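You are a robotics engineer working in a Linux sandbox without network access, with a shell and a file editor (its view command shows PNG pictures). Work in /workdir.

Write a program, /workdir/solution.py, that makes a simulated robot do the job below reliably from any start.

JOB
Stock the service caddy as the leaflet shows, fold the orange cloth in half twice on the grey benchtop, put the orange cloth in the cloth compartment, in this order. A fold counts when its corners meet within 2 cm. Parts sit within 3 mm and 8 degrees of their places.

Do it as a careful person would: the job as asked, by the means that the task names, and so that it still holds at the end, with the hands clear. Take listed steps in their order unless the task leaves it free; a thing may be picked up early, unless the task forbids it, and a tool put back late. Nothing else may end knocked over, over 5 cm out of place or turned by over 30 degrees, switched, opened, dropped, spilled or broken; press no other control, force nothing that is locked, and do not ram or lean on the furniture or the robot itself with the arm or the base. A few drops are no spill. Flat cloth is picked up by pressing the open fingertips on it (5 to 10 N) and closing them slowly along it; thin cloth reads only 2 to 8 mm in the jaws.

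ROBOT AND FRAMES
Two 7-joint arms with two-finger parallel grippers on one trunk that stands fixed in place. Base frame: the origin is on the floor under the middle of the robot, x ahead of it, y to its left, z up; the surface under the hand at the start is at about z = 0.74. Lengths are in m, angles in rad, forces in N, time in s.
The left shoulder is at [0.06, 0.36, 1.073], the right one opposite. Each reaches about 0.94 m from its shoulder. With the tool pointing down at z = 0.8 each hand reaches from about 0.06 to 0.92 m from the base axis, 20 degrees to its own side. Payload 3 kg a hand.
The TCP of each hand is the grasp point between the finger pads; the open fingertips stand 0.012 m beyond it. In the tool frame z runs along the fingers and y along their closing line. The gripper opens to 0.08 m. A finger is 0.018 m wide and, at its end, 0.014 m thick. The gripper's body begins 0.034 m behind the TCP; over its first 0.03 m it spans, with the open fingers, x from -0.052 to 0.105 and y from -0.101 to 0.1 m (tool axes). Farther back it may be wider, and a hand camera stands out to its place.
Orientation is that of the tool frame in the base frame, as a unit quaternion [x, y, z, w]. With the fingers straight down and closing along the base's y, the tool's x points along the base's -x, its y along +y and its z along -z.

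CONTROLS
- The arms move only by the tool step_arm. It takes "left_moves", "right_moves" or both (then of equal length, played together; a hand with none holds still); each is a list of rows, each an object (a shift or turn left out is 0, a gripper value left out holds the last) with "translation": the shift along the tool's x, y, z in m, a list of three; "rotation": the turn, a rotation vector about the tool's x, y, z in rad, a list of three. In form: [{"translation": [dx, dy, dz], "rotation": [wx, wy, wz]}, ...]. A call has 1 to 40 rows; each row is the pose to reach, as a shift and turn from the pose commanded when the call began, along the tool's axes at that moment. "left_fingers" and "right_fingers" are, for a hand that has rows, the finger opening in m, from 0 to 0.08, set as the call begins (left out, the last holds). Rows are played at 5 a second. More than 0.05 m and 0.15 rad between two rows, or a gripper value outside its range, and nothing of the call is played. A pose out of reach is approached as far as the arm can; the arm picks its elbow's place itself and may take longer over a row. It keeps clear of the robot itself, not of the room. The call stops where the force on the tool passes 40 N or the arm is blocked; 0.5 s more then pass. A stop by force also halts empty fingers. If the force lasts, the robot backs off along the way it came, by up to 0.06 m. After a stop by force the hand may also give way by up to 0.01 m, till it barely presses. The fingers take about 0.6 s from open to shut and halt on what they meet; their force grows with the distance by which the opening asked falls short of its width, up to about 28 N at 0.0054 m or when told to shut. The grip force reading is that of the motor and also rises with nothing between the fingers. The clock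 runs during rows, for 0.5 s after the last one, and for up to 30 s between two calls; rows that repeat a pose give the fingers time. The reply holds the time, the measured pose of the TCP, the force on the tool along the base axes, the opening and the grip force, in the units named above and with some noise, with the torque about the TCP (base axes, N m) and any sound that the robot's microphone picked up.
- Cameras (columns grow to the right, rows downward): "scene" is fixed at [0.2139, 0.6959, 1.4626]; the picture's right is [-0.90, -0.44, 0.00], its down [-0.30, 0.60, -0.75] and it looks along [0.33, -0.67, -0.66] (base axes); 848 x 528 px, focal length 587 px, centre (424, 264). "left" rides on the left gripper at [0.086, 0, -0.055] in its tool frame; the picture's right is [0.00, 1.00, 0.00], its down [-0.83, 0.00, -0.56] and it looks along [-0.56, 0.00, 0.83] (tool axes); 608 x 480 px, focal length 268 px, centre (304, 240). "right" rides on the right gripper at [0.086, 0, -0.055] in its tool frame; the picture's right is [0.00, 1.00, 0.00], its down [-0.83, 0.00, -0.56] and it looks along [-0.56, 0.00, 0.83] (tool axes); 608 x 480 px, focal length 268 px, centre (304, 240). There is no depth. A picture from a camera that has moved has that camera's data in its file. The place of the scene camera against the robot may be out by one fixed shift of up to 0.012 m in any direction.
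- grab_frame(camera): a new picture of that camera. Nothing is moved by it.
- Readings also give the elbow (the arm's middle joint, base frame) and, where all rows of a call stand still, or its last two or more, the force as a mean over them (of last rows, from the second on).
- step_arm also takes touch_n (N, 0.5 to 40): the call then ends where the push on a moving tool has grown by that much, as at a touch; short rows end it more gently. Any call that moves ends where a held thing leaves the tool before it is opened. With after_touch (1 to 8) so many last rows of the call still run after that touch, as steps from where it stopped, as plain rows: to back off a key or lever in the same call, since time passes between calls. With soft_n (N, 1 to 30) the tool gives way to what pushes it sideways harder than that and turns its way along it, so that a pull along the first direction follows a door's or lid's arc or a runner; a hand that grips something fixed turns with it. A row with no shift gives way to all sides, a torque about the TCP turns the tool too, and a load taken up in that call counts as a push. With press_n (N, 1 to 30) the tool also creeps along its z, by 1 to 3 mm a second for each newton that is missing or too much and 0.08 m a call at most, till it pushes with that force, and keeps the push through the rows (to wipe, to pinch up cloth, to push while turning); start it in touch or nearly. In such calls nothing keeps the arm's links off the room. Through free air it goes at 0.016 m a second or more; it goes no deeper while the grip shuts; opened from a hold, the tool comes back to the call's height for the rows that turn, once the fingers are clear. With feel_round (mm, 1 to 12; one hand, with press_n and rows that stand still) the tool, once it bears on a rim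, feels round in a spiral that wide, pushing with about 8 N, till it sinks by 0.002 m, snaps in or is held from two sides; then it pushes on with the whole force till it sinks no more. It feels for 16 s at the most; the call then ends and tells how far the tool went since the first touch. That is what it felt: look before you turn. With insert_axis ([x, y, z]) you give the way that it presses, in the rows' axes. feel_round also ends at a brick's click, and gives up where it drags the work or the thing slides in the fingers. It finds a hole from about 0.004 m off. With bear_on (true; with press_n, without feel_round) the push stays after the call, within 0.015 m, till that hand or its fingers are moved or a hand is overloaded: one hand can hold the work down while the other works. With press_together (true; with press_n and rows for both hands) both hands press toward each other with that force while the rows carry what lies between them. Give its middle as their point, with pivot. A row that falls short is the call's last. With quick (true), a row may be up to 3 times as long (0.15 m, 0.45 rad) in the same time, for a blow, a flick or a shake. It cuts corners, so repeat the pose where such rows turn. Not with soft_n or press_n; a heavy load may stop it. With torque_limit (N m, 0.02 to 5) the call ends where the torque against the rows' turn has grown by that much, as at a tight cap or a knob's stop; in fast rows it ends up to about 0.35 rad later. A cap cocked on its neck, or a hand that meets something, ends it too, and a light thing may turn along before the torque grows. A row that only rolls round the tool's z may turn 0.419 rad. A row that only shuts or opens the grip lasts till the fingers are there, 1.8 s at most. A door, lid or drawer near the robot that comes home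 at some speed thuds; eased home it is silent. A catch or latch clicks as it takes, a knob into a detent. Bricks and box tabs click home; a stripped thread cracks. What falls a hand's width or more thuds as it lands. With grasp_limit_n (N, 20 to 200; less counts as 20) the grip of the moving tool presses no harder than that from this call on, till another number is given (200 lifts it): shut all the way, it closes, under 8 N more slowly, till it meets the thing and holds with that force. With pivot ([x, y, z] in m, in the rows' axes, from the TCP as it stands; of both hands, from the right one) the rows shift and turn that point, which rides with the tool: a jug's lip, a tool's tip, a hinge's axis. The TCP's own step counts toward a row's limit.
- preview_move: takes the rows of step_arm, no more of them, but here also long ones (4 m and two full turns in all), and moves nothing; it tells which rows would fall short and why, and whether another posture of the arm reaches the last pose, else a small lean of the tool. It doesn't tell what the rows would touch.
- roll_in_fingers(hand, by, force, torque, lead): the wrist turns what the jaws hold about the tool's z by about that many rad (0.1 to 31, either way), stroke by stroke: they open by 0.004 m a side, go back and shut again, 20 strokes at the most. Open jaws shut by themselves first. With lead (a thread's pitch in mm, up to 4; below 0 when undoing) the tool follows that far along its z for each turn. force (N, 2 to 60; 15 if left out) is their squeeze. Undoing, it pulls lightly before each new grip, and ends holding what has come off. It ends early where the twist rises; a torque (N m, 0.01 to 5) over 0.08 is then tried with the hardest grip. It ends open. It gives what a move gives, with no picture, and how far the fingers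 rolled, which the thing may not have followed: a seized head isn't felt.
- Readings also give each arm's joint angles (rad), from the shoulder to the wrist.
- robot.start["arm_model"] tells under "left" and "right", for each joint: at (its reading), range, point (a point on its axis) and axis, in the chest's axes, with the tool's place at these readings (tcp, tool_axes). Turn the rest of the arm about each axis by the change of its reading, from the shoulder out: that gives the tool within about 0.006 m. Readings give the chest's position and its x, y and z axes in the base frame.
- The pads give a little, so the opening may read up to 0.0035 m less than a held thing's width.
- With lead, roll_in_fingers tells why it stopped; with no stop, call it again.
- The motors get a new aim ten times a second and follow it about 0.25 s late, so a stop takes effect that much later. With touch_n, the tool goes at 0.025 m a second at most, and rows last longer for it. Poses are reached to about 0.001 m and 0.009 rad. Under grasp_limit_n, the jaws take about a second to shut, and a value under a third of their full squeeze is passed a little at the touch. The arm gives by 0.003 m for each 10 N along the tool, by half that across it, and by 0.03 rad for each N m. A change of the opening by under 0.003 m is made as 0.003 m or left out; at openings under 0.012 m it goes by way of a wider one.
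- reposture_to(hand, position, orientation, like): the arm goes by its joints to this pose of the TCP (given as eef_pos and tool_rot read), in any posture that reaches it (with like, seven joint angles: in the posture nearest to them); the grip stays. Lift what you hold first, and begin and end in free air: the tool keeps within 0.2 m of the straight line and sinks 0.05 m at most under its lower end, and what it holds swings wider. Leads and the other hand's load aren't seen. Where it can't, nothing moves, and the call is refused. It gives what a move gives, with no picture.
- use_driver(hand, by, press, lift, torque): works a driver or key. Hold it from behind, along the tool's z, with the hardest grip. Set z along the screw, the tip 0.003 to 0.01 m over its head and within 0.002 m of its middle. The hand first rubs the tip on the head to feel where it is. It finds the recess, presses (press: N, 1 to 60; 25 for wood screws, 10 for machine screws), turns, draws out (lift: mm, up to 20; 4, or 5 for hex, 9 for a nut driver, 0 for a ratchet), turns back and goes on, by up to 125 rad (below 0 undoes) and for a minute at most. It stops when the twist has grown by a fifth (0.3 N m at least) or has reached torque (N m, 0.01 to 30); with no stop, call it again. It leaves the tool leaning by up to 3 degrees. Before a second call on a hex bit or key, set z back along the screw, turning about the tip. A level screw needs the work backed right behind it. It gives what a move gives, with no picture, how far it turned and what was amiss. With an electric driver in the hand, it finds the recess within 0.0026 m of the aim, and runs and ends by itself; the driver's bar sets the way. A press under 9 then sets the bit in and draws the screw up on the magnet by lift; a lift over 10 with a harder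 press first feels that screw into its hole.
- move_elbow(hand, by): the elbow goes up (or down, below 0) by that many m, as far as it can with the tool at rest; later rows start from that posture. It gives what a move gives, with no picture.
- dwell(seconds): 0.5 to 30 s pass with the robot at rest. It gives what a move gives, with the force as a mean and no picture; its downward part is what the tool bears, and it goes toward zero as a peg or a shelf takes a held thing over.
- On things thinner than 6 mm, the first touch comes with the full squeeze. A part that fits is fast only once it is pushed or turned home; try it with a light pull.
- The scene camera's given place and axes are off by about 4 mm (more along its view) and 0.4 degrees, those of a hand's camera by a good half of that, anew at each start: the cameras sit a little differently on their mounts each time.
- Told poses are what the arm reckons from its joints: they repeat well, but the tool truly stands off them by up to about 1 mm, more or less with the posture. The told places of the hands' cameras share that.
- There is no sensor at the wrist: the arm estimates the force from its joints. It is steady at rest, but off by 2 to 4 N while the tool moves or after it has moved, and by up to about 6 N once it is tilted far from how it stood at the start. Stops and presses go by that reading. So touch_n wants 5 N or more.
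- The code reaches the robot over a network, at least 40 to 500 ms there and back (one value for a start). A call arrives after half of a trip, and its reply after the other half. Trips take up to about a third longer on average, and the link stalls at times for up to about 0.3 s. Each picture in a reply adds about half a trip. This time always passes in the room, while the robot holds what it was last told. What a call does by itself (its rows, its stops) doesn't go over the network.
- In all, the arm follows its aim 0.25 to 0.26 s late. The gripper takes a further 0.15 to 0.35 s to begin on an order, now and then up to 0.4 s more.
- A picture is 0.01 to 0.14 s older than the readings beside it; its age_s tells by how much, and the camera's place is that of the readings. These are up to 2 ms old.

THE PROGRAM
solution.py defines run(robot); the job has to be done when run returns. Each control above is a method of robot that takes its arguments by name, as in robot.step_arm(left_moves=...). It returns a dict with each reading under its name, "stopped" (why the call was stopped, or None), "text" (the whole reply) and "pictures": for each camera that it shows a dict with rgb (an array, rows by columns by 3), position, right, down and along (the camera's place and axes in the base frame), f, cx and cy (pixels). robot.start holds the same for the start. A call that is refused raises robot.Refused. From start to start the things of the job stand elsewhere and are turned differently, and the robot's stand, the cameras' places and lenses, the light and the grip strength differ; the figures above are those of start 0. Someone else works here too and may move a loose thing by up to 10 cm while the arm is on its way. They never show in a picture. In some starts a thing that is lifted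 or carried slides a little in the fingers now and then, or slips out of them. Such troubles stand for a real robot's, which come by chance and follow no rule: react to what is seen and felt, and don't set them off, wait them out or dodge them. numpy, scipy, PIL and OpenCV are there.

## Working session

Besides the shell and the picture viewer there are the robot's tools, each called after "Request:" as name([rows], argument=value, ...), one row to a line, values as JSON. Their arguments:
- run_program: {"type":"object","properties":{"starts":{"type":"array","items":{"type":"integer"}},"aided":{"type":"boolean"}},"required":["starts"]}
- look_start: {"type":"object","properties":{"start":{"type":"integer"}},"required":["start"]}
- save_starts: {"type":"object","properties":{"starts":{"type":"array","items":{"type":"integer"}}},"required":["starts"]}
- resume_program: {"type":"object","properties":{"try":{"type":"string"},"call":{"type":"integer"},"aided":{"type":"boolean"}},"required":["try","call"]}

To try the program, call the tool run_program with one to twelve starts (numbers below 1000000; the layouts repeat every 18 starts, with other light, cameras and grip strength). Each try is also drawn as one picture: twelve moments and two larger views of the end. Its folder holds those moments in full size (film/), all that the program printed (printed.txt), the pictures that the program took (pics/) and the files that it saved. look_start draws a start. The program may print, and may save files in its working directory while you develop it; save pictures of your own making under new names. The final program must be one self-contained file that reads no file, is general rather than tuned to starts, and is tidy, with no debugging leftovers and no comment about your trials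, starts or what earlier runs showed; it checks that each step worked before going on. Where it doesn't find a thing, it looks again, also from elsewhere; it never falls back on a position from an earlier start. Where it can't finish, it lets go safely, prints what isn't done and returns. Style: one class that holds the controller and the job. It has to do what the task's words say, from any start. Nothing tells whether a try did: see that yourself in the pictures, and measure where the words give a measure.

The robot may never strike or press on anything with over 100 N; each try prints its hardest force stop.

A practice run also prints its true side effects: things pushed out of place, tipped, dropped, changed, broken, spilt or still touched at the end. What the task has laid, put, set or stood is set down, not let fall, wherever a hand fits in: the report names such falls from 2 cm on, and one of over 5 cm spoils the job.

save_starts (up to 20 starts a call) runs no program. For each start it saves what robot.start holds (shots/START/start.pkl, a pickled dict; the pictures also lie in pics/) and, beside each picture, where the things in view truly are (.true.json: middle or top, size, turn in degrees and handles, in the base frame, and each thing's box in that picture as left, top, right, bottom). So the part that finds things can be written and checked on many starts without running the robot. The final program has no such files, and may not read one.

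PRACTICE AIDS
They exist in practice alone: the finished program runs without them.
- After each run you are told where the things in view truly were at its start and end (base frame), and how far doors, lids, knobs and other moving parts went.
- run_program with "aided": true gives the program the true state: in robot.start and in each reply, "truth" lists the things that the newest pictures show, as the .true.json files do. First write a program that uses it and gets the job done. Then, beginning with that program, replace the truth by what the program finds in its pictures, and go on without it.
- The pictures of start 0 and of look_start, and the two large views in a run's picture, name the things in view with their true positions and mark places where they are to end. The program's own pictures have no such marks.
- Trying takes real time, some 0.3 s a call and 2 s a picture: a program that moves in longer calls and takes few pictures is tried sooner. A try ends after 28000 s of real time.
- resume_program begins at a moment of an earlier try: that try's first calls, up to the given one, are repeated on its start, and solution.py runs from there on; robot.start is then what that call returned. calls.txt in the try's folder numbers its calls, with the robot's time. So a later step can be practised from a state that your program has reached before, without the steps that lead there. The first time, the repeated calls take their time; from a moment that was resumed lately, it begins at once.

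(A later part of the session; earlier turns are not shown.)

```bash
cd /workdir && cat src/a_head.py src/b_geom.py src/d_ctrl.py
```

```text
"""Stock the service caddy, fold the orange cloth twice and lay it into the cloth compartment.

A tool pose is (x, y, z, yaw, pitch, roll) in the base frame. With all angles 0 the fingers
point down and close along y, and the hand camera is on the robot's side. A positive pitch
leans the fingertips away from the camera. The place of a thing is a 4 x 4 matrix.
"""
import itertools
import math
from types import SimpleNamespace as Bag

import cv2
import numpy as np
from scipy.ndimage import gaussian_filter1d, minimum_filter1d
from scipy.optimize import least_squares
from scipy.spatial.distance import cdist
from scipy.spatial.transform import Rotation

HANDS = ("left", "right")
OTHER = {"left": "right", "right": "left"}
SIDE = {"left": 1.0, "right": -1.0}
SHOULDER = {"left": np.array([0.06, 0.36, 1.073]), "right": np.array([0.06, -0.36, 1.073])}
UP = np.array([0.0, 0.0, 1.0])
FINGERTIP = 0.012
RIGHTING = 0.44  # the pitch at which a fallen part is taken, so that a quarter turn stands it up

BENCH_HEIGHT = 0.74
BENCH_SIZE = (0.58, 0.835)
WALL = 0.303  # from the middle of the bench
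LEAFLET_WIDTH, LEAFLET_DEPTH = 0.42, 0.193
LEAFLET_FOOT, LEAFLET_TOP = (0.0, 0.003), (0.153, 0.265)  # (depth, height) of the sheet's edges
CADDY_SIZE = (0.316, 0.2, 0.024)
CADDY_FLOOR, SOCKET_RIM, SOCKET_WALL = 0.004, 0.0205, 0.0036
COMPARTMENT_MIDDLE, COMPARTMENT_SIZE = (-0.059, 0.0), 0.19
CLOTH_SIDE = 0.283
PINCH = 0.026  # the opening with which the fingertips are set on the cloth

LID = 0.010  # tubes and pots have a darker lid; boxes have their label in the upper half
LABEL_FREE = 0.55  # the share of a part's picture that its label leaves to its colour at the least
# Hue (degrees), its tolerance and the least saturation, with the benchtop taken as grey.
COLOURS = {
    "red": (2, 9, 0.40), "brown": (20, 8, 0.28), "orange": (34, 13, 0.33), "yellow": (46.5, 6, 0.45),
    "green": (138, 30, 0.22), "blue": (220, 18, 0.35), "purple": (265, 18, 0.26),
}


def solid(colour, size, bottom, top, bevel=0.0007):
    """An upright prism with blunt edges: a cylinder for one size (diameter), a box for two."""
    def ring(inset):
        if len(size) == 1:
            turn = np.linspace(0, 2 * math.pi, 24, endpoint=False)
            return np.c_[np.cos(turn), np.sin(turn)] * (size[0] / 2 - inset)
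        return np.array([[1, 1], [-1, 1], [-1, -1], [1, -1]]) * (np.array(size) / 2 - inset - bevel / 2)

    levels = ((bevel, bottom), (0, bottom + bevel), (0, top - bevel), (bevel, top))
    points = np.vstack([np.c_[ring(inset), np.full(len(ring(0)), z)] for inset, z in levels])
    return Bag(colour=colour, round=len(size) == 1, size=np.resize(size, 2), ring=ring(0),
               bottom=bottom, top=top, points=points)


def part(name, socket, hold, *solids):
    """A part, its socket's place in the caddy and the height at which it is held."""
    body, key = solids[0], next(s for s in solids if s.colour != "white")
    return Bag(name=name, socket=socket, hold=hold, solids=solids, body=body, key=key, round=body.round,
               bottle=body.round and len(solids) > 1, size=body.size,
               height=solids[-1].top, points=np.vstack([s.points for s in solids]))


# The leaflet's steps, in their order.
PARTS = (
    part("white cleaner bottle", (0.128, 0.0702), 0.050,
         solid("white", [0.028], 0, 0.0613), solid("red", [0.0156], 0.0613, 0.072)),
    part("black battery pack", (0.128, 0.0234), 0.048,
         solid("black", [0.016, 0.030], 0, 0.056), solid("white", [0.007, 0.011], 0.056, 0.0593)),
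    part("green screw tube", (0.128, -0.0234), 0.046, solid("green", [0.0218], 0, 0.058)),
    part("brown oil bottle", (0.128, -0.0702), 0.043,
         solid("brown", [0.025], 0, 0.0495), solid("white", [0.0124], 0.0495, 0.060)),
    part("yellow grease pot", (0.066, 0.0702), 0.036, solid("yellow", [0.0309], 0, 0.040)),
    part("purple fuse box", (0.066, 0.0234), 0.037, solid("purple", [0.018, 0.024], 0, 0.040)),
    part("blue servo tester", (0.066, -0.0234), 0.041,
         solid("blue", [0.017, 0.032], 0, 0.046), solid("black", [0.0097], 0.046, 0.0544)),
    part("red horn box", (0.066, -0.0702), 0.037, solid("red", [0.024, 0.028], 0, 0.042)),
)


# ---------------------------------------------------------------- geometry

def unit(v):
    return v / (np.linalg.norm(v, axis=-1, keepdims=True) + 1e-12)


def wrap(angle, around=0.0, period=2 * math.pi):
    return (angle - around + period / 2) % period - period / 2 + around


def heading(v):
    return math.atan2(v[1], v[0])


def place(origin, turn=(0, 0, 0)):
    """The matrix of a place, from its origin and a rotation vector or a yaw."""
    matrix = np.eye(4)
    matrix[:3, :3] = Rotation.from_rotvec(UP * turn if np.isscalar(turn) else turn).as_matrix()
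    matrix[:3, 3] = origin
    return matrix


def carry(matrix, points):
    return np.asarray(points) @ matrix[:3, :3].T + matrix[:3, 3]


def tool_place(pose):
    matrix = place(pose[:3])
    matrix[:3, :3] = Rotation.from_euler("ZYX", [pose[3], -pose[4], pose[5]]).as_matrix() * [-1, 1, -1]
    return matrix


def tool_pose(hand, matrix):
    """The pose of a tool place, with the yaw taken within the wrist's range."""
    yaw, pitch, roll = Rotation.from_matrix(matrix[:3, :3] * [-1, 1, -1]).as_euler("ZYX")
    middle = heading(matrix[:3, 3] - SHOULDER[hand]) - SIDE[hand] * math.pi / 4
    return np.r_[matrix[:3, 3], wrap(yaw, middle), -pitch, roll]


def pose_at(point, yaw=0.0, pitch=0.0, roll=0.0):
    return np.r_[point, yaw, pitch, roll]


def shifted(pose, by):
    return pose + np.r_[by, 0, 0, 0]


def backed(pose, distance):
    return shifted(pose, -distance * tool_place(pose)[:3, 2])


def viewing(point, distance, yaw=0.0, pitch=-0.3):
    """The tool pose whose camera has the point in the clear part of its picture."""
    axes = tool_place(pose_at((0, 0, 0), yaw, pitch))[:3, :3]
    camera = np.asarray(point) - distance * axes @ [-0.37, 0, 0.93]
    return pose_at(camera - axes @ [0.086, 0, -0.055], yaw, pitch)


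def steps_between(a, b, step, turn=0.13):
    return max(1, math.ceil(max(np.linalg.norm(b[:3] - a[:3]) / step, np.linalg.norm(b[3:] - a[3:]) / turn)))


def lattice(*axes):
    return np.stack(np.meshgrid(*axes, indexing="ij"), -1).reshape(-1, len(axes))


def block(low, high, pitch):
    return lattice(*[np.linspace(a, b, math.ceil((b - a) / pitch) + 1) for a, b in zip(low, high)])


def along_ring(ring, pitch, shortest=0.0):
    """Points along the sides of a closed polygon that are long enough, and its direction at each."""
    points, directions = [], []
    for a, b in zip(ring, np.roll(ring, -1, 0)):
        length = np.linalg.norm(b - a)
        count = max(int(length > shortest), round(length / pitch))
        share = (np.arange(count) + 1) / (count + 1)
        points.append(a + share[:, None] * (b - a))
        directions.append(np.tile(unit(b - a), (count, 1)))
    return np.vstack(points), np.vstack(directions)


def rectangle(size, z=0.0):
    return np.c_[np.array([[1, 1], [-1, 1], [-1, -1], [1, -1]]) * np.array(size[:2]) / 2, np.full(4, z)]


def lies(matrix):
    return matrix[2, 2] < 0.7


def end_for_end(thing, matrix):
    return matrix @ place(UP * thing.body.top, (math.pi, 0, 0))


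def postures(thing, fallen, step):
    """The ways in which a part can stand, or lie, on the origin."""
    if not fallen:
        return [place((0, 0, 0), yaw) for yaw in np.arange(0, step / 2 if thing.round else 3.1, step)]
    return [place(UP * thing.size[side] / 2, yaw) @ place((0, 0, 0), (0, math.pi / 2, 0))
            @ place(-UP * thing.height / 2, side * math.pi / 2)
            for side in range(2 - thing.round) for yaw in np.arange(0, 6.2 if len(thing.solids) > 1 else 3.1, step)]


def squared(thing, in_hand):
    """How a part sits in the tool's frame once the closing pads have squared it up."""
    local = in_hand[1, :3] * [1, 1, 0]
    across = in_hand[:3, :3] @ unit(local if thing.round else local * (np.abs(local) == np.abs(local).max()))
    matrix = place((0, 0, 0), np.cross(across, [0, 1, 0])) @ in_hand
    matrix[1, 3] = 0
    return matrix


def solid_distance(shape, matrix, points):
    local = (points - matrix[:3, 3]) @ matrix[:3, :3]
    if shape.round:
        across = np.linalg.norm(local[:, :2], axis=1, keepdims=True) - shape.size[0] / 2
    else:
        across = np.abs(local[:, :2]) - shape.size / 2
    gaps = np.c_[across, np.maximum(local[:, 2] - shape.top, shape.bottom - local[:, 2])]
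    return np.linalg.norm(np.maximum(gaps, 0), axis=1) + np.minimum(gaps.max(1), 0)


def caddy_distance(matrix, points):
    """Distance from the caddy, with only the cloth compartment taken as hollow."""
    local = (points - matrix[:3, 3]) @ matrix[:3, :3]
    outside = (np.abs(local[:, :2]) - np.array(CADDY_SIZE[:2]) / 2).max(1)
    hollow = COMPARTMENT_SIZE / 2 - np.abs(local[:, :2] - COMPARTMENT_MIDDLE).max(1)
    return np.maximum.reduce([outside, hollow, local[:, 2] - CADDY_SIZE[2]])


def leaflet_distance(matrix, points):
    """Distance from the leaflet with its stand, whose origin is the middle of its foot."""
    x, y, z = ((points - matrix[:3, 3]) @ matrix[:3, :3]).T
    slope = unit(np.subtract(LEAFLET_TOP, LEAFLET_FOOT))
    front = np.maximum(z * slope[0] - x * slope[1], -x)
    gaps = np.c_[np.maximum.reduce([front, z - LEAFLET_TOP[1], x - LEAFLET_DEPTH]), np.abs(y) - LEAFLET_WIDTH / 2]
    return np.linalg.norm(np.maximum(gaps, 0), axis=1) + np.minimum(gaps.max(1), 0)


# ---------------------------------------------------------------- the arm's shape

HAND_BODY = np.vstack([
    block((-0.013, -0.096, -0.034), (0.013, 0.096, -0.034), 0.012),
    block((-0.023, -0.102, -0.066), (0.023, 0.102, -0.066), 0.024),
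    block((-0.023, -0.102, -0.115), (0.023, 0.102, -0.115), 0.046),
    block((-0.052, -0.017, -0.083), (-0.028, 0.017, -0.043), 0.024),
    block((0.072, -0.016, -0.083), (0.108, 0.016, -0.044), 0.024),
])
PAD = block((-0.009, 0, -0.005), (0.009, 0.0145, FINGERTIP), 0.009)
KNUCKLE = np.vstack([block((-0.010, 0.010, -0.012), (0.010, 0.020, -0.012), 0.01),
                     block((-0.011, 0.010, -0.034), (0.011, 0.027, -0.021), 0.013)])


def fingers(opening, shape):
    one = shape + [0, opening / 2, 0]
    return one, one * [1, -1, 1]


def hand_balls(hand, pose):
    return np.vstack([np.c_[carry(tool_place(pose), HAND_BODY), np.full(len(HAND_BODY), 0.004)], arm_shape(hand, pose)[1]])


def gap_between(balls, others):
    return (cdist(balls[:, :3], others[:, :3]) - balls[:, 3:] - others[:, 3]).min()


def at_ease(hand, point, yaw):
    """The pose at a point that leans no more than the arm needs, far out or close to its shoulder."""
    outward = (point - SHOULDER[hand]) * [1, 1, 0]
    least = -math.asin(np.clip((0.34 - np.linalg.norm(outward)) / 0.207, 0, 0.6))
    for lean in np.arange(least, 1.0, 0.05):
        pose = tool_pose(hand, place(point, lean * np.cross(unit(outward), UP)) @ tool_place(pose_at((0, 0, 0), yaw)))
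        if least < 0 or arm_shape(hand, shifted(pose, 0.02 * unit(outward)))[0]:
            return pose
    return pose


def arm_shape(hand, pose):
    """Whether the arm reaches the pose with its elbow up, and balls that cover its wrist."""
    matrix = tool_place(pose)
    axis = matrix[:3, 2]
    flange = pose[:3] - 0.207 * axis
    outward = unit((flange - SHOULDER[hand]) * [1, 1, 0])
    hinge = np.cross(outward, UP)
    for _ in range(4):
        offset = unit(np.cross(hinge, axis))
        wrist = flange - 0.088 * offset
        span = wrist - SHOULDER[hand]
        length = np.linalg.norm(span)
        outward = unit(span * [1, 1, 0])
        corner = math.acos(np.clip((0.3928**2 + length**2 - 0.3266**2) / (2 * 0.3928 * length), -1, 1))
        slope = math.asin(span[2] / length) - corner - 0.212
        forearm = outward * math.cos(slope) + UP * math.sin(slope)
        bend = np.cross(axis, forearm)
        hinge = unit(bend + 0.3 * max(0.0, 1 - np.linalg.norm(bend) / 0.5) * np.cross(outward, UP))
        hinge *= math.copysign(1, hinge @ np.cross(outward, UP) + 0.3)
    flex = math.atan2(bend @ hinge, axis @ forearm)
    twist = wrap(math.atan2(hinge @ matrix[:3, 0], -hinge @ matrix[:3, 1]), pose[3] - heading(outward))
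    twist *= SIDE[hand]
    sideways = abs(axis @ np.cross(outward, UP))
    reached = 0.215 < length < 0.695 and -3.4 < twist < 1.85 and (flex > 0.25 or flex > -0.4 and sideways < 0.08)
    inner = wrist + SIDE[hand] * 0.075 * hinge
    balls = [(pose[:3] - 0.14 * axis, 0.055), (flange, 0.06), (flange - 0.05 * axis, 0.055), (wrist, 0.065),
             (inner, 0.06), (inner - 0.1 * forearm, 0.06), (wrist - 0.22 * forearm, 0.075)]
    return reached, np.array([np.r_[centre, radius] for centre, radius in balls])


class CaddyJob:
    """The controller of the two arms and the job that it does."""

    def __init__(self, robot):
        self.robot = robot
        self.reading = robot.start
        self.mount = {hand: np.eye(4) for hand in HANDS}
        self.grey = {}
        self.table = BENCH_HEIGHT
        self.bench = self.caddy = self.leaflet = None
        self.places, self.last_seen, self.refuted = {}, {}, []
        self.mishap = False
        self.stocked = set()
        self.held = {hand: None for hand in HANDS}
        self.heap = np.zeros((0, 3))
        self.chance = np.random.default_rng(0)

    # ------------------------------------------------------------ moving

    def tool(self, hand):
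        turn = Rotation.from_quat(self.reading[hand + "_tool_rot"]).as_rotvec()
        return place(self.reading[hand + "_eef_pos"], turn)

    def pose(self, hand):
        return tool_pose(hand, self.tool(hand))

    def opening(self, hand):
        return self.reading[hand + "_grip_width"]

    def rows(self, hand, poses):
        back = np.linalg.inv(self.tool(hand))
        steps = [back @ tool_place(pose) for pose in poses]
        return [{"translation": m[:3, 3].tolist(), "rotation": Rotation.from_matrix(m[:3, :3]).as_rotvec().tolist()}
                for m in steps]

    def move(self, ways, step=0.04, grips=None, **options):
        """Take each hand through its list of poses, together. False if something stopped them."""
        tracks = {hand: [self.pose(hand)] for hand in ways}
        for goals in zip(*ways.values()):
            count = max(steps_between(tracks[hand][-1], goal, step) for hand, goal in zip(ways, goals))
            for hand, goal in zip(ways, goals):
                tracks[hand] += list(np.linspace(tracks[hand][-1], goal, count + 1)[1:])
        options.update({hand + "_fingers": float(width) for hand, width in (grips or {}).items()})
        tracks = {hand: track[1:] for hand, track in tracks.items()}
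        while any(tracks.values()):
            count = 20 if any(abs(t[:40][-1][3] - t[0][3]) > 2.6 for t in tracks.values()) else 40
            moves = {hand + "_moves": self.rows(hand, track[:count]) for hand, track in tracks.items()}
            self.reading = self.robot.step_arm(**moves, **options)
            if self.reading["stopped"]:
                return False
            tracks = {hand: track[count:] for hand, track in tracks.items()}
            if any(t and np.linalg.norm((t[0] - self.pose(hand))[:3]) > 0.048 for hand, t in tracks.items()):
                return False
        return True

    def grip(self, widths, rows=5, **options):
        options.update({hand + "_fingers": float(width) for hand, width in widths.items()})
        self.reading = self.robot.step_arm(**{hand + "_moves": [{}] * rows for hand in widths}, **options)

    def near(self, hand, pose, tolerance=0.004):
        gap = self.pose(hand) - pose
        return np.linalg.norm(gap[:3]) < tolerance and np.linalg.norm(wrap(gap[3:])) < 10 * tolerance

    def room(self, points, target=None):
        """How far each point is from the leaflet, the wall and the parts other than a target."""
        gaps = [leaflet_distance(self.leaflet, points), WALL - carry(np.linalg.inv(self.bench), points)[:, 0]]
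        if target is not None:
            gaps.append(caddy_distance(self.caddy, points))
        for thing in PARTS:
            if thing.name in self.places and thing is not target:
                gaps += [solid_distance(shape, self.places[thing.name], points) for shape in thing.solids]
        return np.min(gaps, axis=0)

    def clearance(self, hand, poses, opening, target=None, lenient=False):
        """The least gap between the arm and the room over these poses; -1 if one is out of reach."""
        tips = np.vstack(fingers(opening, np.vstack([PAD, KNUCKLE])))
        if self.held[hand] is not None:
            tips = np.vstack([tips, carry(self.held[hand].matrix, self.held[hand].thing.points[::3])])
        points, radii, lowest = [], [], np.inf
        for pose in poses:
            reached, balls = arm_shape(hand, pose)
            if not reached and not lenient:
                return -1.0
            matrix = tool_place(pose)
            body = carry(matrix, HAND_BODY)
            points += [carry(matrix, tips), body, balls[:, :3]]
            radii += [np.zeros(len(tips) + len(body)), balls[:, 3]]
            lowest = min(lowest, body[:, 2].min(), (balls[:, 2] - balls[:, 3]).min())
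        return min((self.room(np.vstack(points), target) - np.concatenate(radii)).min(), lowest - self.table)

    def routes(self, hand, start, goal):
        """Lists of poses to pass between two poses, the plainest first."""
        def raised(pose, z):
            return shifted(pose, UP * max(0.0, z - pose[2]))

        def drawn_back(pose, x):
            return shifted(pose, [min(0.0, x - pose[0]), 0, 0])

        cruise = self.table + 0.095 + (self.held[hand].thing.hold if self.held[hand] else 0.005)
        for z in (cruise, cruise + 0.06):
            a, b = raised(start, z), raised(goal, z)
            yield from ([a, b], [a, np.r_[a[:3], b[3:]], b], [a, np.r_[b[:3], a[3:]], b])
            for x in self.leaflet[0, 3] - np.array([0.0, 0.06, 0.12]):
                yield [a, drawn_back(a, x), drawn_back(b, x), b]
            middle = np.array([self.leaflet[0, 3] - 0.14, SIDE[hand] * 0.06, z])
            yield [a, np.r_[middle, a[3:]], np.r_[middle, a[3], 0, 0], np.r_[middle, b[3], 0, 0], np.r_[middle, b[3:]], b]
        yield [raised(start, self.table + 0.35), raised(goal, self.table + 0.35)]

    def travel(self, hand, goal, opening=None):
        """Go to a pose in free air, round the leaflet and over everything else."""
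        start, width = self.pose(hand), max(self.opening(hand), opening or 0)
        wanted = min(0.015, self.clearance(hand, [start, goal], width, lenient=True) - 0.001)
        best, best_route = -np.inf, None
        for route in self.routes(hand, start, goal):
            corners = [start] + route + [goal]
            poses = np.vstack([np.linspace(a, b, steps_between(a, b, 0.02, 0.2) + 1)[1:]
                               for a, b in zip(corners, corners[1:])])
            gap = self.clearance(hand, poses, width, lenient=True)
            merit = min(0.0, gap - wanted) - 0.002 * sum(not arm_shape(hand, pose)[0] for pose in poses)
            if merit > best and gap > min(wanted, 0.003) - 0.002:
                best, best_route = merit, route
            if best == 0:
                break
        if best_route is None:
            return False
        arrived = self.move({hand: best_route + [goal]}, grips=None if opening is None else {hand: opening})
        if arrived and not self.near(hand, goal) and self.near(hand, goal, 0.03):
            self.move({hand: [goal, goal]})
        return self.near(hand, goal, 0.008)

    def parking(self, hand):
        return pose_at((0.38, 0.47 if hand == "left" else self.bench[1, 3] - 0.42, self.table + 0.26))

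    def park(self, hand):
        if not self.near(hand, self.parking(hand), 0.03):
            self.travel(hand, self.parking(hand))

    # ------------------------------------------------------------ looking

    def look(self, hand):
        """A picture from a hand, with the benchtop's colour as 1 and the hand itself blanked."""
        shot = self.robot.grab_frame(camera=hand)["pictures"][hand]
        told = place(shot["position"])
        told[:3, :3] = Rotation.from_matrix(np.c_[shot["right"], shot["down"], shot["along"]]).as_matrix()
        view = Bag(hand=hand, told=told, camera=told @ self.mount[hand], maps={},
                   focal=np.array([shot["f"], shot["cx"] - 0.5, shot["cy"] - 0.5]),
                   rgb=cv2.GaussianBlur(shot["rgb"].astype(np.float32), (0, 0), 0.6))
        own = [points for shape in (PAD, np.vstack([PAD[PAD[:, 2] < 0], KNUCKLE]))
               for points in fingers(self.opening(hand), shape)]
        view = without(view, [carry(self.tool(hand), points) for points in own])
        view.rgb[425:] = np.nan
        if self.bench is None:
            spots = block((0.42, -0.24, self.table), (0.55, 0.16, self.table), 0.01)
        else:
            spots = carry(self.bench, block((-0.27, -0.16, 0), (0.27, 0.4, 0), 0.01))
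            spots = spots[leaflet_distance(self.leaflet, spots) > 0.02]
        tones = sample(view.rgb, pixels(view, spots))
        tones = tones[np.isfinite(tones[:, 0])]
        tones = tones[np.ptp(tones, axis=1) < 0.3 * tones.max(1, initial=0)]
        if hand in self.grey:
            relative = tones / self.grey[hand]
            tones = tones[(np.ptp(relative, axis=1) < 0.12 * relative.max(1, initial=0)) & (relative[:, 1] > 0.5)]
        if len(tones) > 40:
            self.grey[hand] = np.median(tones, axis=0)
        view.rgb /= self.grey.get(hand, np.nanmedian(view.rgb[::8, ::8], axis=(0, 1)))
        return view

    def find_caddy(self, view, around, span, turn):
        """The caddy's place within a span and turn of the given one, and the share of its rims met."""
        points, directions = socket_outline()
        rims, holes = [(points + inset * np.cross(UP, directions))[::3] for inset in (0.0018, 0.009)]

        def light_on_dark(v):
            light = np.nan_to_num(v.rgb.mean(2), nan=1.0)
            floor = cv2.morphologyEx(light, cv2.MORPH_OPEN, np.ones((11, 11)))
            return cv2.GaussianBlur((light - floor) * ramp(floor, 0.8, 0.55), (0, 0), 1.0) + 0 * v.rgb[..., 0]

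        origins = around[:3, 3] + block((-span, -span, 0), (span, span, 0), 0.003)
        yaws = heading(around[:2, 0]) + np.linspace(-turn, turn, 2 * round(turn / 0.05) + 1)
        rough, = sweep([view], light_on_dark, rims, holes, origins, yaws)
        return refine([view], rough, socket_outline, (0.005, 0.005, 0.005, 0, 0, 0.03), (4, 3, 2), True)

    def find_leaflet(self, views):
        points, directions = leaflet_outline()
        normal = unit(np.array([-LEAFLET_TOP[1], 0, LEAFLET_TOP[0]]))
        inward = np.cross(normal, directions)[::2]

        def warmth(v):
            paper = 6 * np.log((v.rgb[..., 0] + 0.1) / (v.rgb[..., 2] + 0.1))
            return cv2.GaussianBlur(np.clip(paper, -0.3, 0.7) + 0.5 * v.rgb[..., 1].clip(0, 1.3), (0, 0), 1.5)

        origins = lattice(np.arange(0.48, 0.9, 0.006), np.arange(-0.32, 0.15, 0.006), [self.table])
        guesses = sweep(views, warmth, points[::2] + 0.007 * inward, points[::2] - 0.007 * inward, origins,
                        np.arange(-0.12, 0.13, 0.03), 4)
        return max((refine(views, guess, leaflet_outline, (0.01, 0.01, 0, 0, 0, 0.03), (9, 5, 3, 2), True)
                    for guess in guesses), key=lambda fit: fit[1])

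    def find_bench(self, views):
        points, directions = bench_outline()
        inward = np.cross(UP, directions)
        expected = np.r_[carry(self.caddy, [0.0875, 0.278, 0])[:2], self.table]

        def coolness(v):
            return 4 * np.log((v.rgb[..., 2] + 0.1) / (v.rgb[..., 0] + 0.1)) + v.rgb[..., 1]

        origins = expected + block((-0.1, -0.1, 0), (0.1, 0.1, 0), 0.004)
        rough, = sweep(views, coolness, points + 0.004 * inward, points - 0.004 * inward, origins,
                       [heading(self.caddy[:2, 0])])
        return refine(views, rough, bench_outline, (0.005, 0.005, 0, 0, 0, 0.01), (4, 2), True)

    def calibrate(self, hand, views, with_caddy):
        """Find how the camera sits on its mount, and with it the caddy, from views of the sockets."""
        mount, caddy, points = self.mount[hand], self.caddy, socket_outline()[0][::6]
        spread = np.r_[0.002, 0.002, 0.003, [0.002] * 3, np.array([0.005, 0.005, 0.001, 0.02]) * (with_caddy or 1e-3)]
        seen = [pixels(view, carry(self.find_caddy(view, caddy, 0.024, 0)[0], points)) for view in views]

        def arrange(state, view):
            return (view.told @ mount @ place(state[:3], state[3:6]),
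                    place(state[6:9]) @ caddy @ place((0, 0, 0), state[9]))

        def misses(scaled):
            setups = [arrange(scaled * spread, view) for view in views]
            return np.r_[np.ravel([project(camera, view.focal, carry(matrix, points)) - spots
                                   for (camera, matrix), view, spots in zip(setups, views, seen)]), scaled]

        start = least_squares(misses, np.zeros(len(spread)), loss="soft_l1").x * spread
        state, share = fit_edges(views, arrange, socket_outline, spread, (4, 3, 2, 2), True, start)
        if share > 0.55:
            self.mount[hand] = mount @ place(state[:3], state[3:6])
            self.caddy = arrange(state, views[0])[1]
            self.table = self.bench[2, 3] = self.leaflet[2, 3] = self.caddy[2, 3]
        return share

    def survey(self):
        """Find the caddy, the leaflet and the bench, and calibrate both hand cameras."""
        self.move({hand: [np.r_[self.pose(hand)[:2], 1.1, self.pose(hand)[3:]]] for hand in HANDS})
        for aside in (0, -0.07, 0.06):
            views = []
            for x, pitch in ((0.44, -0.3), (0.5, 0.4), (0.58, -0.15)):
                self.move({hand: [pose_at((x, SIDE[hand] * 0.26 - 0.08 + aside, 1.1), 0, pitch)] for hand in HANDS})
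                views += [self.look(hand) for hand in HANDS]
            self.caddy, caddy_share = self.find_caddy(views[-1], place((0.53, -0.42, self.table)), 0.2, 0.15)
            leaflet, leaflet_share = self.find_leaflet(views)
            bench, bench_share = self.find_bench(views)
            if min(caddy_share, leaflet_share, bench_share) > 0.4:
                break
        else:
            raise RuntimeError("the caddy, the leaflet or the bench cannot be made out")
        self.leaflet, self.bench, self.caddy[2, 3] = leaflet, bench, self.table
        self.park("left")
        sockets = carry(self.caddy, [0.097, 0, SOCKET_RIM])
        for hand, stands in (("right", ((0.2, 0, -0.35), (0.2, 0, 0.25), (0.19, 1.57, 0.1), (0.19, 2.3, -0.3))),
                             ("left", ((0.3, -1.1, 0.5), (0.24, -1.1, 0.5)))):
            views = []
            for distance, yaw, pitch in stands:
                poses = [viewing(sockets, distance + more, yaw, pitch) for more in np.arange(0, 0.3, 0.02)]
                pose = next((p for p in poses if self.clearance(hand, [p], 0.08) > 0.02), None)
                if pose is not None and self.travel(hand, pose):
                    views.append(self.look(hand))
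            if self.calibrate(hand, views, hand == "right") <= 0.55 and hand == "right":
                raise RuntimeError("the sockets cannot be measured")
            if hand == "right":
                self.park(hand)
```

```bash
cd /workdir && cat src/f_cloth.py src/z_run.py
```

```text
    # ------------------------------------------------------------ handling the cloth

    def free_top(self):
        """The corners (near right, far left) of the benchtop between its edges, the leaflet and the caddy."""
        foot = carry(self.leaflet, lattice([0], [-LEAFLET_WIDTH / 2, LEAFLET_WIDTH / 2], [0]))[:, 0].mean()
        right = carry(self.caddy, rectangle(CADDY_SIZE))[:, 1].max()
        near, left, _ = carry(self.bench, [-BENCH_SIZE[0] / 2, BENCH_SIZE[1] / 2, 0])
        return np.array([near, right]), np.array([min(foot, near + 0.42), left])

    def over(self, spot, height=0.0):
        """The TCP's place when the fingertips are this high over a spot of the bench."""
        return np.r_[spot[:2], self.table + FINGERTIP + height]

    def upward(self, hand, height):
        pose = self.pose(hand)
        return pose if pose[2] > self.table + height else at_ease(hand, self.over(pose, height), pose[3])

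    def see_cloth(self):
        """The outline of the cloth as both hands see it from above; None if they do not."""
        low, high = self.free_top()
        goals = {hand: viewing(np.r_[(low + high) / 2 + [0, SIDE[hand] * 0.16], self.table], 0.36, 0, -0.25) for hand in HANDS}
        self.move({hand: [self.upward(hand, 0.2), goals[hand]] for hand in HANDS})
        views = [self.look(hand) for hand in HANDS]
        axes = [np.arange(a, b, 0.001) for a, b in zip(low - [0.02, 0.24], high + [0.1, 0.02])]
        spots = lattice(*axes, [self.table + 0.002])
        shown = np.fmin(*[sample(likeness(view, "orange"), pixels(view, spots)) for view in views])
        self.views = views
        return traced(shown.reshape(len(axes[0]), -1) > 0.5, spots[0, :2], 0.001)

    def pinch_options(self, hand, spot, yaw, height=0.0):
        """The ways to pinch at a spot that the room allows, the best first: upright and with this yaw."""
        reach, found = spot - SHOULDER[hand][:2], []
        for turn, pitch in itertools.product(np.arange(-8, 8) * math.pi / 8, (0, 0.2, 0.4, -0.2, -0.4)):
            pose = tool_pose(hand, tool_place(pose_at(self.over(spot, height), yaw + turn, pitch)))
            twist = SIDE[hand] * (pose[3] - 0.6 * heading(reach)) + 0.4
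            tips = carry(tool_place(pose), np.vstack(fingers(PINCH, np.zeros((1, 3)))))
            if (abs(twist) < 1.9 and self.edge_distance(tips).min() > 0
                    and self.clearance(hand, [pose, shifted(pose, UP * 0.03)], PINCH, "cloth") > 0.006):
                cost = abs(wrap(turn, 0, math.pi)) + 3 * abs(pitch) + 0.3 * abs(twist) + 3 * np.linalg.norm(reach)
                found.append(Bag(hand=hand, pose=pose, cost=cost, balls=hand_balls(hand, pose)))
        return sorted(found, key=lambda option: option.cost)

    def pinch_poses(self, holds):
        """The best poses, by hand, to pinch the cloth at one or two spots; None if there are none."""
        choices = []
        for hands in itertools.permutations(HANDS, len(holds)):
            if sum(SIDE[hand] * spot[1] for hand, (spot, _) in zip(hands, holds)) > -0.04 or len(holds) == 1:
                choices += itertools.product(*[self.pinch_options(hand, *hold) for hand, hold in zip(hands, holds)])
        for choice in sorted(choices, key=lambda options: sum(option.cost for option in options)):
            if len(choice) == 1 or gap_between(choice[0].balls, choice[1].balls) > 0.01:
                return {option.hand: option.pose for option in choice}
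        return None

    def pinch(self, poses):
        """Pinch the cloth up with these hands. If one of them misses it, all let go."""
        for hand in set(HANDS) - set(poses):
            self.park(hand)
        ways = {hand: [self.upward(hand, 0.18), at_ease(hand, self.over(pose, 0.18), pose[3]), shifted(pose, UP * 0.03)]
                for hand, pose in poses.items()}
        taken = self.move(ways, grips={hand: PINCH for hand in poses})
        for hand, pose in poses.items():
            taken = taken and self.near(hand, shifted(pose, UP * 0.03), 0.006)
            if taken:
                self.move({hand: [shifted(pose, UP * 0.003)]}, step=0.005, touch_n=10)
                self.grip({hand: PINCH}, 4, press_n=7)
                self.grip({hand: 0}, 2, press_n=7)
                if self.reading["stopped"]:
                    self.grip({hand: 0})
                taken = 0.0007 < self.opening(hand) < 0.015
        if not taken:
            self.release(list(poses))
        return taken

    def release(self, hands):
        self.grip({hand: PINCH for hand in hands}, 4)
        self.move({hand: [self.upward(hand, 0.07)] for hand in hands}, step=0.02)

    def lead(self, ways, step):
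        """Take the held cloth along these ways. If that fails, it is put down over the bench."""
        if self.move(ways, step) and all(self.near(hand, way[-1], 0.012) and self.opening(hand) > 0.0005
                                         for hand, way in ways.items()):
            return True
        low, high = self.free_top()
        middle = np.mean([self.pose(hand)[:2] for hand in ways if self.opening(hand) > 0.0005] or [low], axis=0)
        shift = np.clip(middle, low + 0.13, high - 0.13) - middle
        spots = {hand: np.clip(self.pose(hand)[:2] + shift, low + 0.03, high - 0.06) for hand in ways}
        self.move({hand: [at_ease(hand, self.over(spot, height), self.pose(hand)[3])
                          for height in (max(0.05, self.pose(hand)[2] - self.over(spot)[2]), 0.04)]
                   for hand, spot in spots.items()}, 0.025)
        self.release(list(ways))
        return False

    def hang(self, hands, bulk, spot, length):
        """Peel the held cloth off the bench from over its bulk, till it hangs free over the spot."""
        start = {hand: self.pose(hand) for hand in hands}
        middle = np.mean([pose[:2] for pose in start.values()], axis=0)
        turn = wrap(math.pi / 2 - heading(start["left"] - start["right"])) if len(hands) > 1 else 0.0
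        bulk = np.clip(bulk, *[corner + inset for corner, inset in zip(self.free_top(), (0.12, -0.12))])
        course = ((middle, 0.02, 0), ((middle + bulk) / 2, 0.3 * length, 0.2), ((middle + 3 * bulk) / 4, 0.6 * length, 0.5),
                  ((bulk + spot) / 2, 0.9 * length, 0.8), (spot, length, 1))
        ways = {}
        for hand, pose in start.items():
            yaw = SIDE[hand] * np.clip(SIDE[hand] * (pose[3] + turn), -2.2, 0.9) if len(hands) > 1 else -SIDE[hand] * 0.6
            ways[hand] = [at_ease(hand, self.over(centre + carry(place((0, 0, 0), share * turn), np.r_[pose[:2] - middle, 0])[:2], height),
                                  pose[3] + share * (yaw - pose[3])) for centre, height, share in course]
            ways[hand] += ways[hand][-1:] * 6
        return self.lead(ways, 0.025)

    def lay(self, hands, shift, length):
        """Lay the hanging cloth down, so that it trails behind the hands as they go by the shift."""
        distance = np.linalg.norm(shift)
        drag = distance - length
        course = ((0.03 + 0.2 * max(0, drag), length - 0.02), (0.07 + 0.5 * max(0, drag), length - 0.06),
                  (distance - 0.04, 0.03 - min(0, drag)), (distance, 0.006 - min(0, drag)))
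        start = {hand: self.pose(hand) for hand in hands}
        return self.lead({hand: [at_ease(hand, self.over(pose[:2] + along * unit(shift), height), pose[3])
                                 for along, height in course] for hand, pose in start.items()}, 0.02)

    def draw_out(self, hands, bulk):
        """Hang the cloth from one point and lay it along the bench: its lowest corner trails."""
        low, high = self.free_top()
        return (self.hang(hands, bulk, np.array([(low[0] + high[0]) / 2, low[1] + 0.04]), 0.395)
                and self.lay(hands, np.array([0, high[1] - low[1] - 0.085]), 0.38))

    def spread(self, bulk, whole):
        """Hang the cloth from two points of a hem and lay it down toward the robot."""
        low, high = self.free_top()
        length = CLOTH_SIDE + (-0.012 if whole else 0.01)
        spot = np.array([high[0] - 0.015, np.clip(0, low[1] + 0.2, high[1] - 0.2)])
        distance = min(spot[0] - low[0] - 0.02, length + 0.06)
        return self.hang(HANDS, bulk, spot, length + 0.012) and self.lay(HANDS, np.array([-distance, 0]), length)

    def take_cloth(self, plans):
        """Pinch the cloth as the best plan that the room allows has it. Returns that plan, or None."""
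        for plan in sorted(plans, key=lambda plan: -plan.merit - 0.1 * self.chance.normal()):
            poses = self.pinch_poses(plan.holds)
            if poses is not None:
                plan.hands = list(poses)
                self.log("PLAN", plan)
                return plan if self.pinch(poses) else None
        return None

    def shift_cloth(self):
        """Lift the cloth off whatever it may hide, and heap it up on the freest spot of the bench."""
        ring = self.see_cloth()
        plan = None if ring is None else self.take_cloth(tips_of(ring))
        if plan is None:
            return False
        (hand,), bulk, (low, high) = plan.hands, ring.mean(0), self.free_top()
        spots = block(np.r_[low + 0.13, self.table + 0.02], np.r_[high - [0.1, 0.13], self.table + 0.02], 0.01)
        spot = spots[np.argmax(np.minimum(self.room(spots), np.linalg.norm(spots[:, :2] - bulk, axis=1) - 0.09))]
        course = ((bulk, 0.45), (spot, 0.45), (spot, 0.25), (spot, 0.05))
        if (self.hang([hand], bulk, bulk, 0.395) and
                self.lead({hand: [at_ease(hand, self.over(*point), self.pose(hand)[3]) for point in course]}, 0.02)):
            self.release([hand])
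        self.mishap, self.refuted = True, []
        return True

    def flatten(self):
        """Spread the cloth out flat. Returns its corners."""
        for _ in range(12):
            ring = self.see_cloth()
            if ring is None:
                continue
            square = oblong_of(ring, CLOTH_SIDE, CLOTH_SIDE, 0.016)
            if square is not None:
                return square
            plan, bulk = self.take_cloth(hems_of(ring) + tips_of(ring)), ring.mean(0)
            if plan and (self.spread(bulk, plan.whole) if len(plan.hands) > 1 else self.draw_out(plan.hands, bulk)):
                self.release(plan.hands)
        raise RuntimeError("the cloth could not be spread out")

    def turn_over(self, goals, rise):
        """Carry the held cloth in an arc to these poses and let it go there."""
        share = (1 - np.cos(np.linspace(0, math.pi, 21)[1:])) / 2
        arcs = {}
        for hand, goal in goals.items():
            line = [shifted(self.pose(hand) + t * (goal - self.pose(hand)), UP * 2 * rise * math.sqrt(t * (1 - t))) for t in share]
            arcs[hand] = [pose + min(1, 6 * (1 - t)) * (at_ease(hand, pose[:3], pose[3]) - pose) for pose, t in zip(line, share)]
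        if self.lead(arcs, 0.025):
            self.release(list(goals))

    def first_fold(self, corners):
        """Lay the near edge on the far one."""
        corners = np.roll(corners, -np.argmin((corners + np.roll(corners, -1, 0))[:, 0]), 0)
        inward = unit(corners.mean(0) - corners)
        poses = self.pinch_poses([(corners[i] + 0.016 * inward[i], heading(inward[i])) for i in (0, 1)])
        if poses is None or not self.pinch(poses):
            return False
        goals = {hand: self.pinch_options(hand, corners[i] + 0.016 * inward[i], poses[hand][3], 0.006)[0].pose for hand, i in zip(HANDS, (3, 2))}
        self.turn_over(goals, 0.115)
        return True

    def second_fold(self, corners):
        """Lay the left end on the right one."""
        corners = np.roll(corners, -np.argmax((corners + np.roll(corners, -1, 0))[:, 1]), 0)
        spots = [corners[far] + 0.06 * unit(corners[near] - corners[far]) + 0.014 * unit(corners[3 - far] - corners[far])
                 for far, near in ((0, 1), (3, 2))]
        poses = self.pinch_poses([(spots[0], heading(spots[1] - spots[0]))])
        if poses is None or not self.pinch(poses):
            return False
        self.turn_over({hand: pose_at(self.over(spots[1], 0.012), *pose[3:]) for hand, pose in poses.items()}, 0.11)
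        return True

    # ------------------------------------------------------------ the job

    def run(self):
        self.survey()
        self.scan()
        for thing in PARTS:
            self.stock(thing)


def run(robot):
    CaddyJob(robot).run()
```

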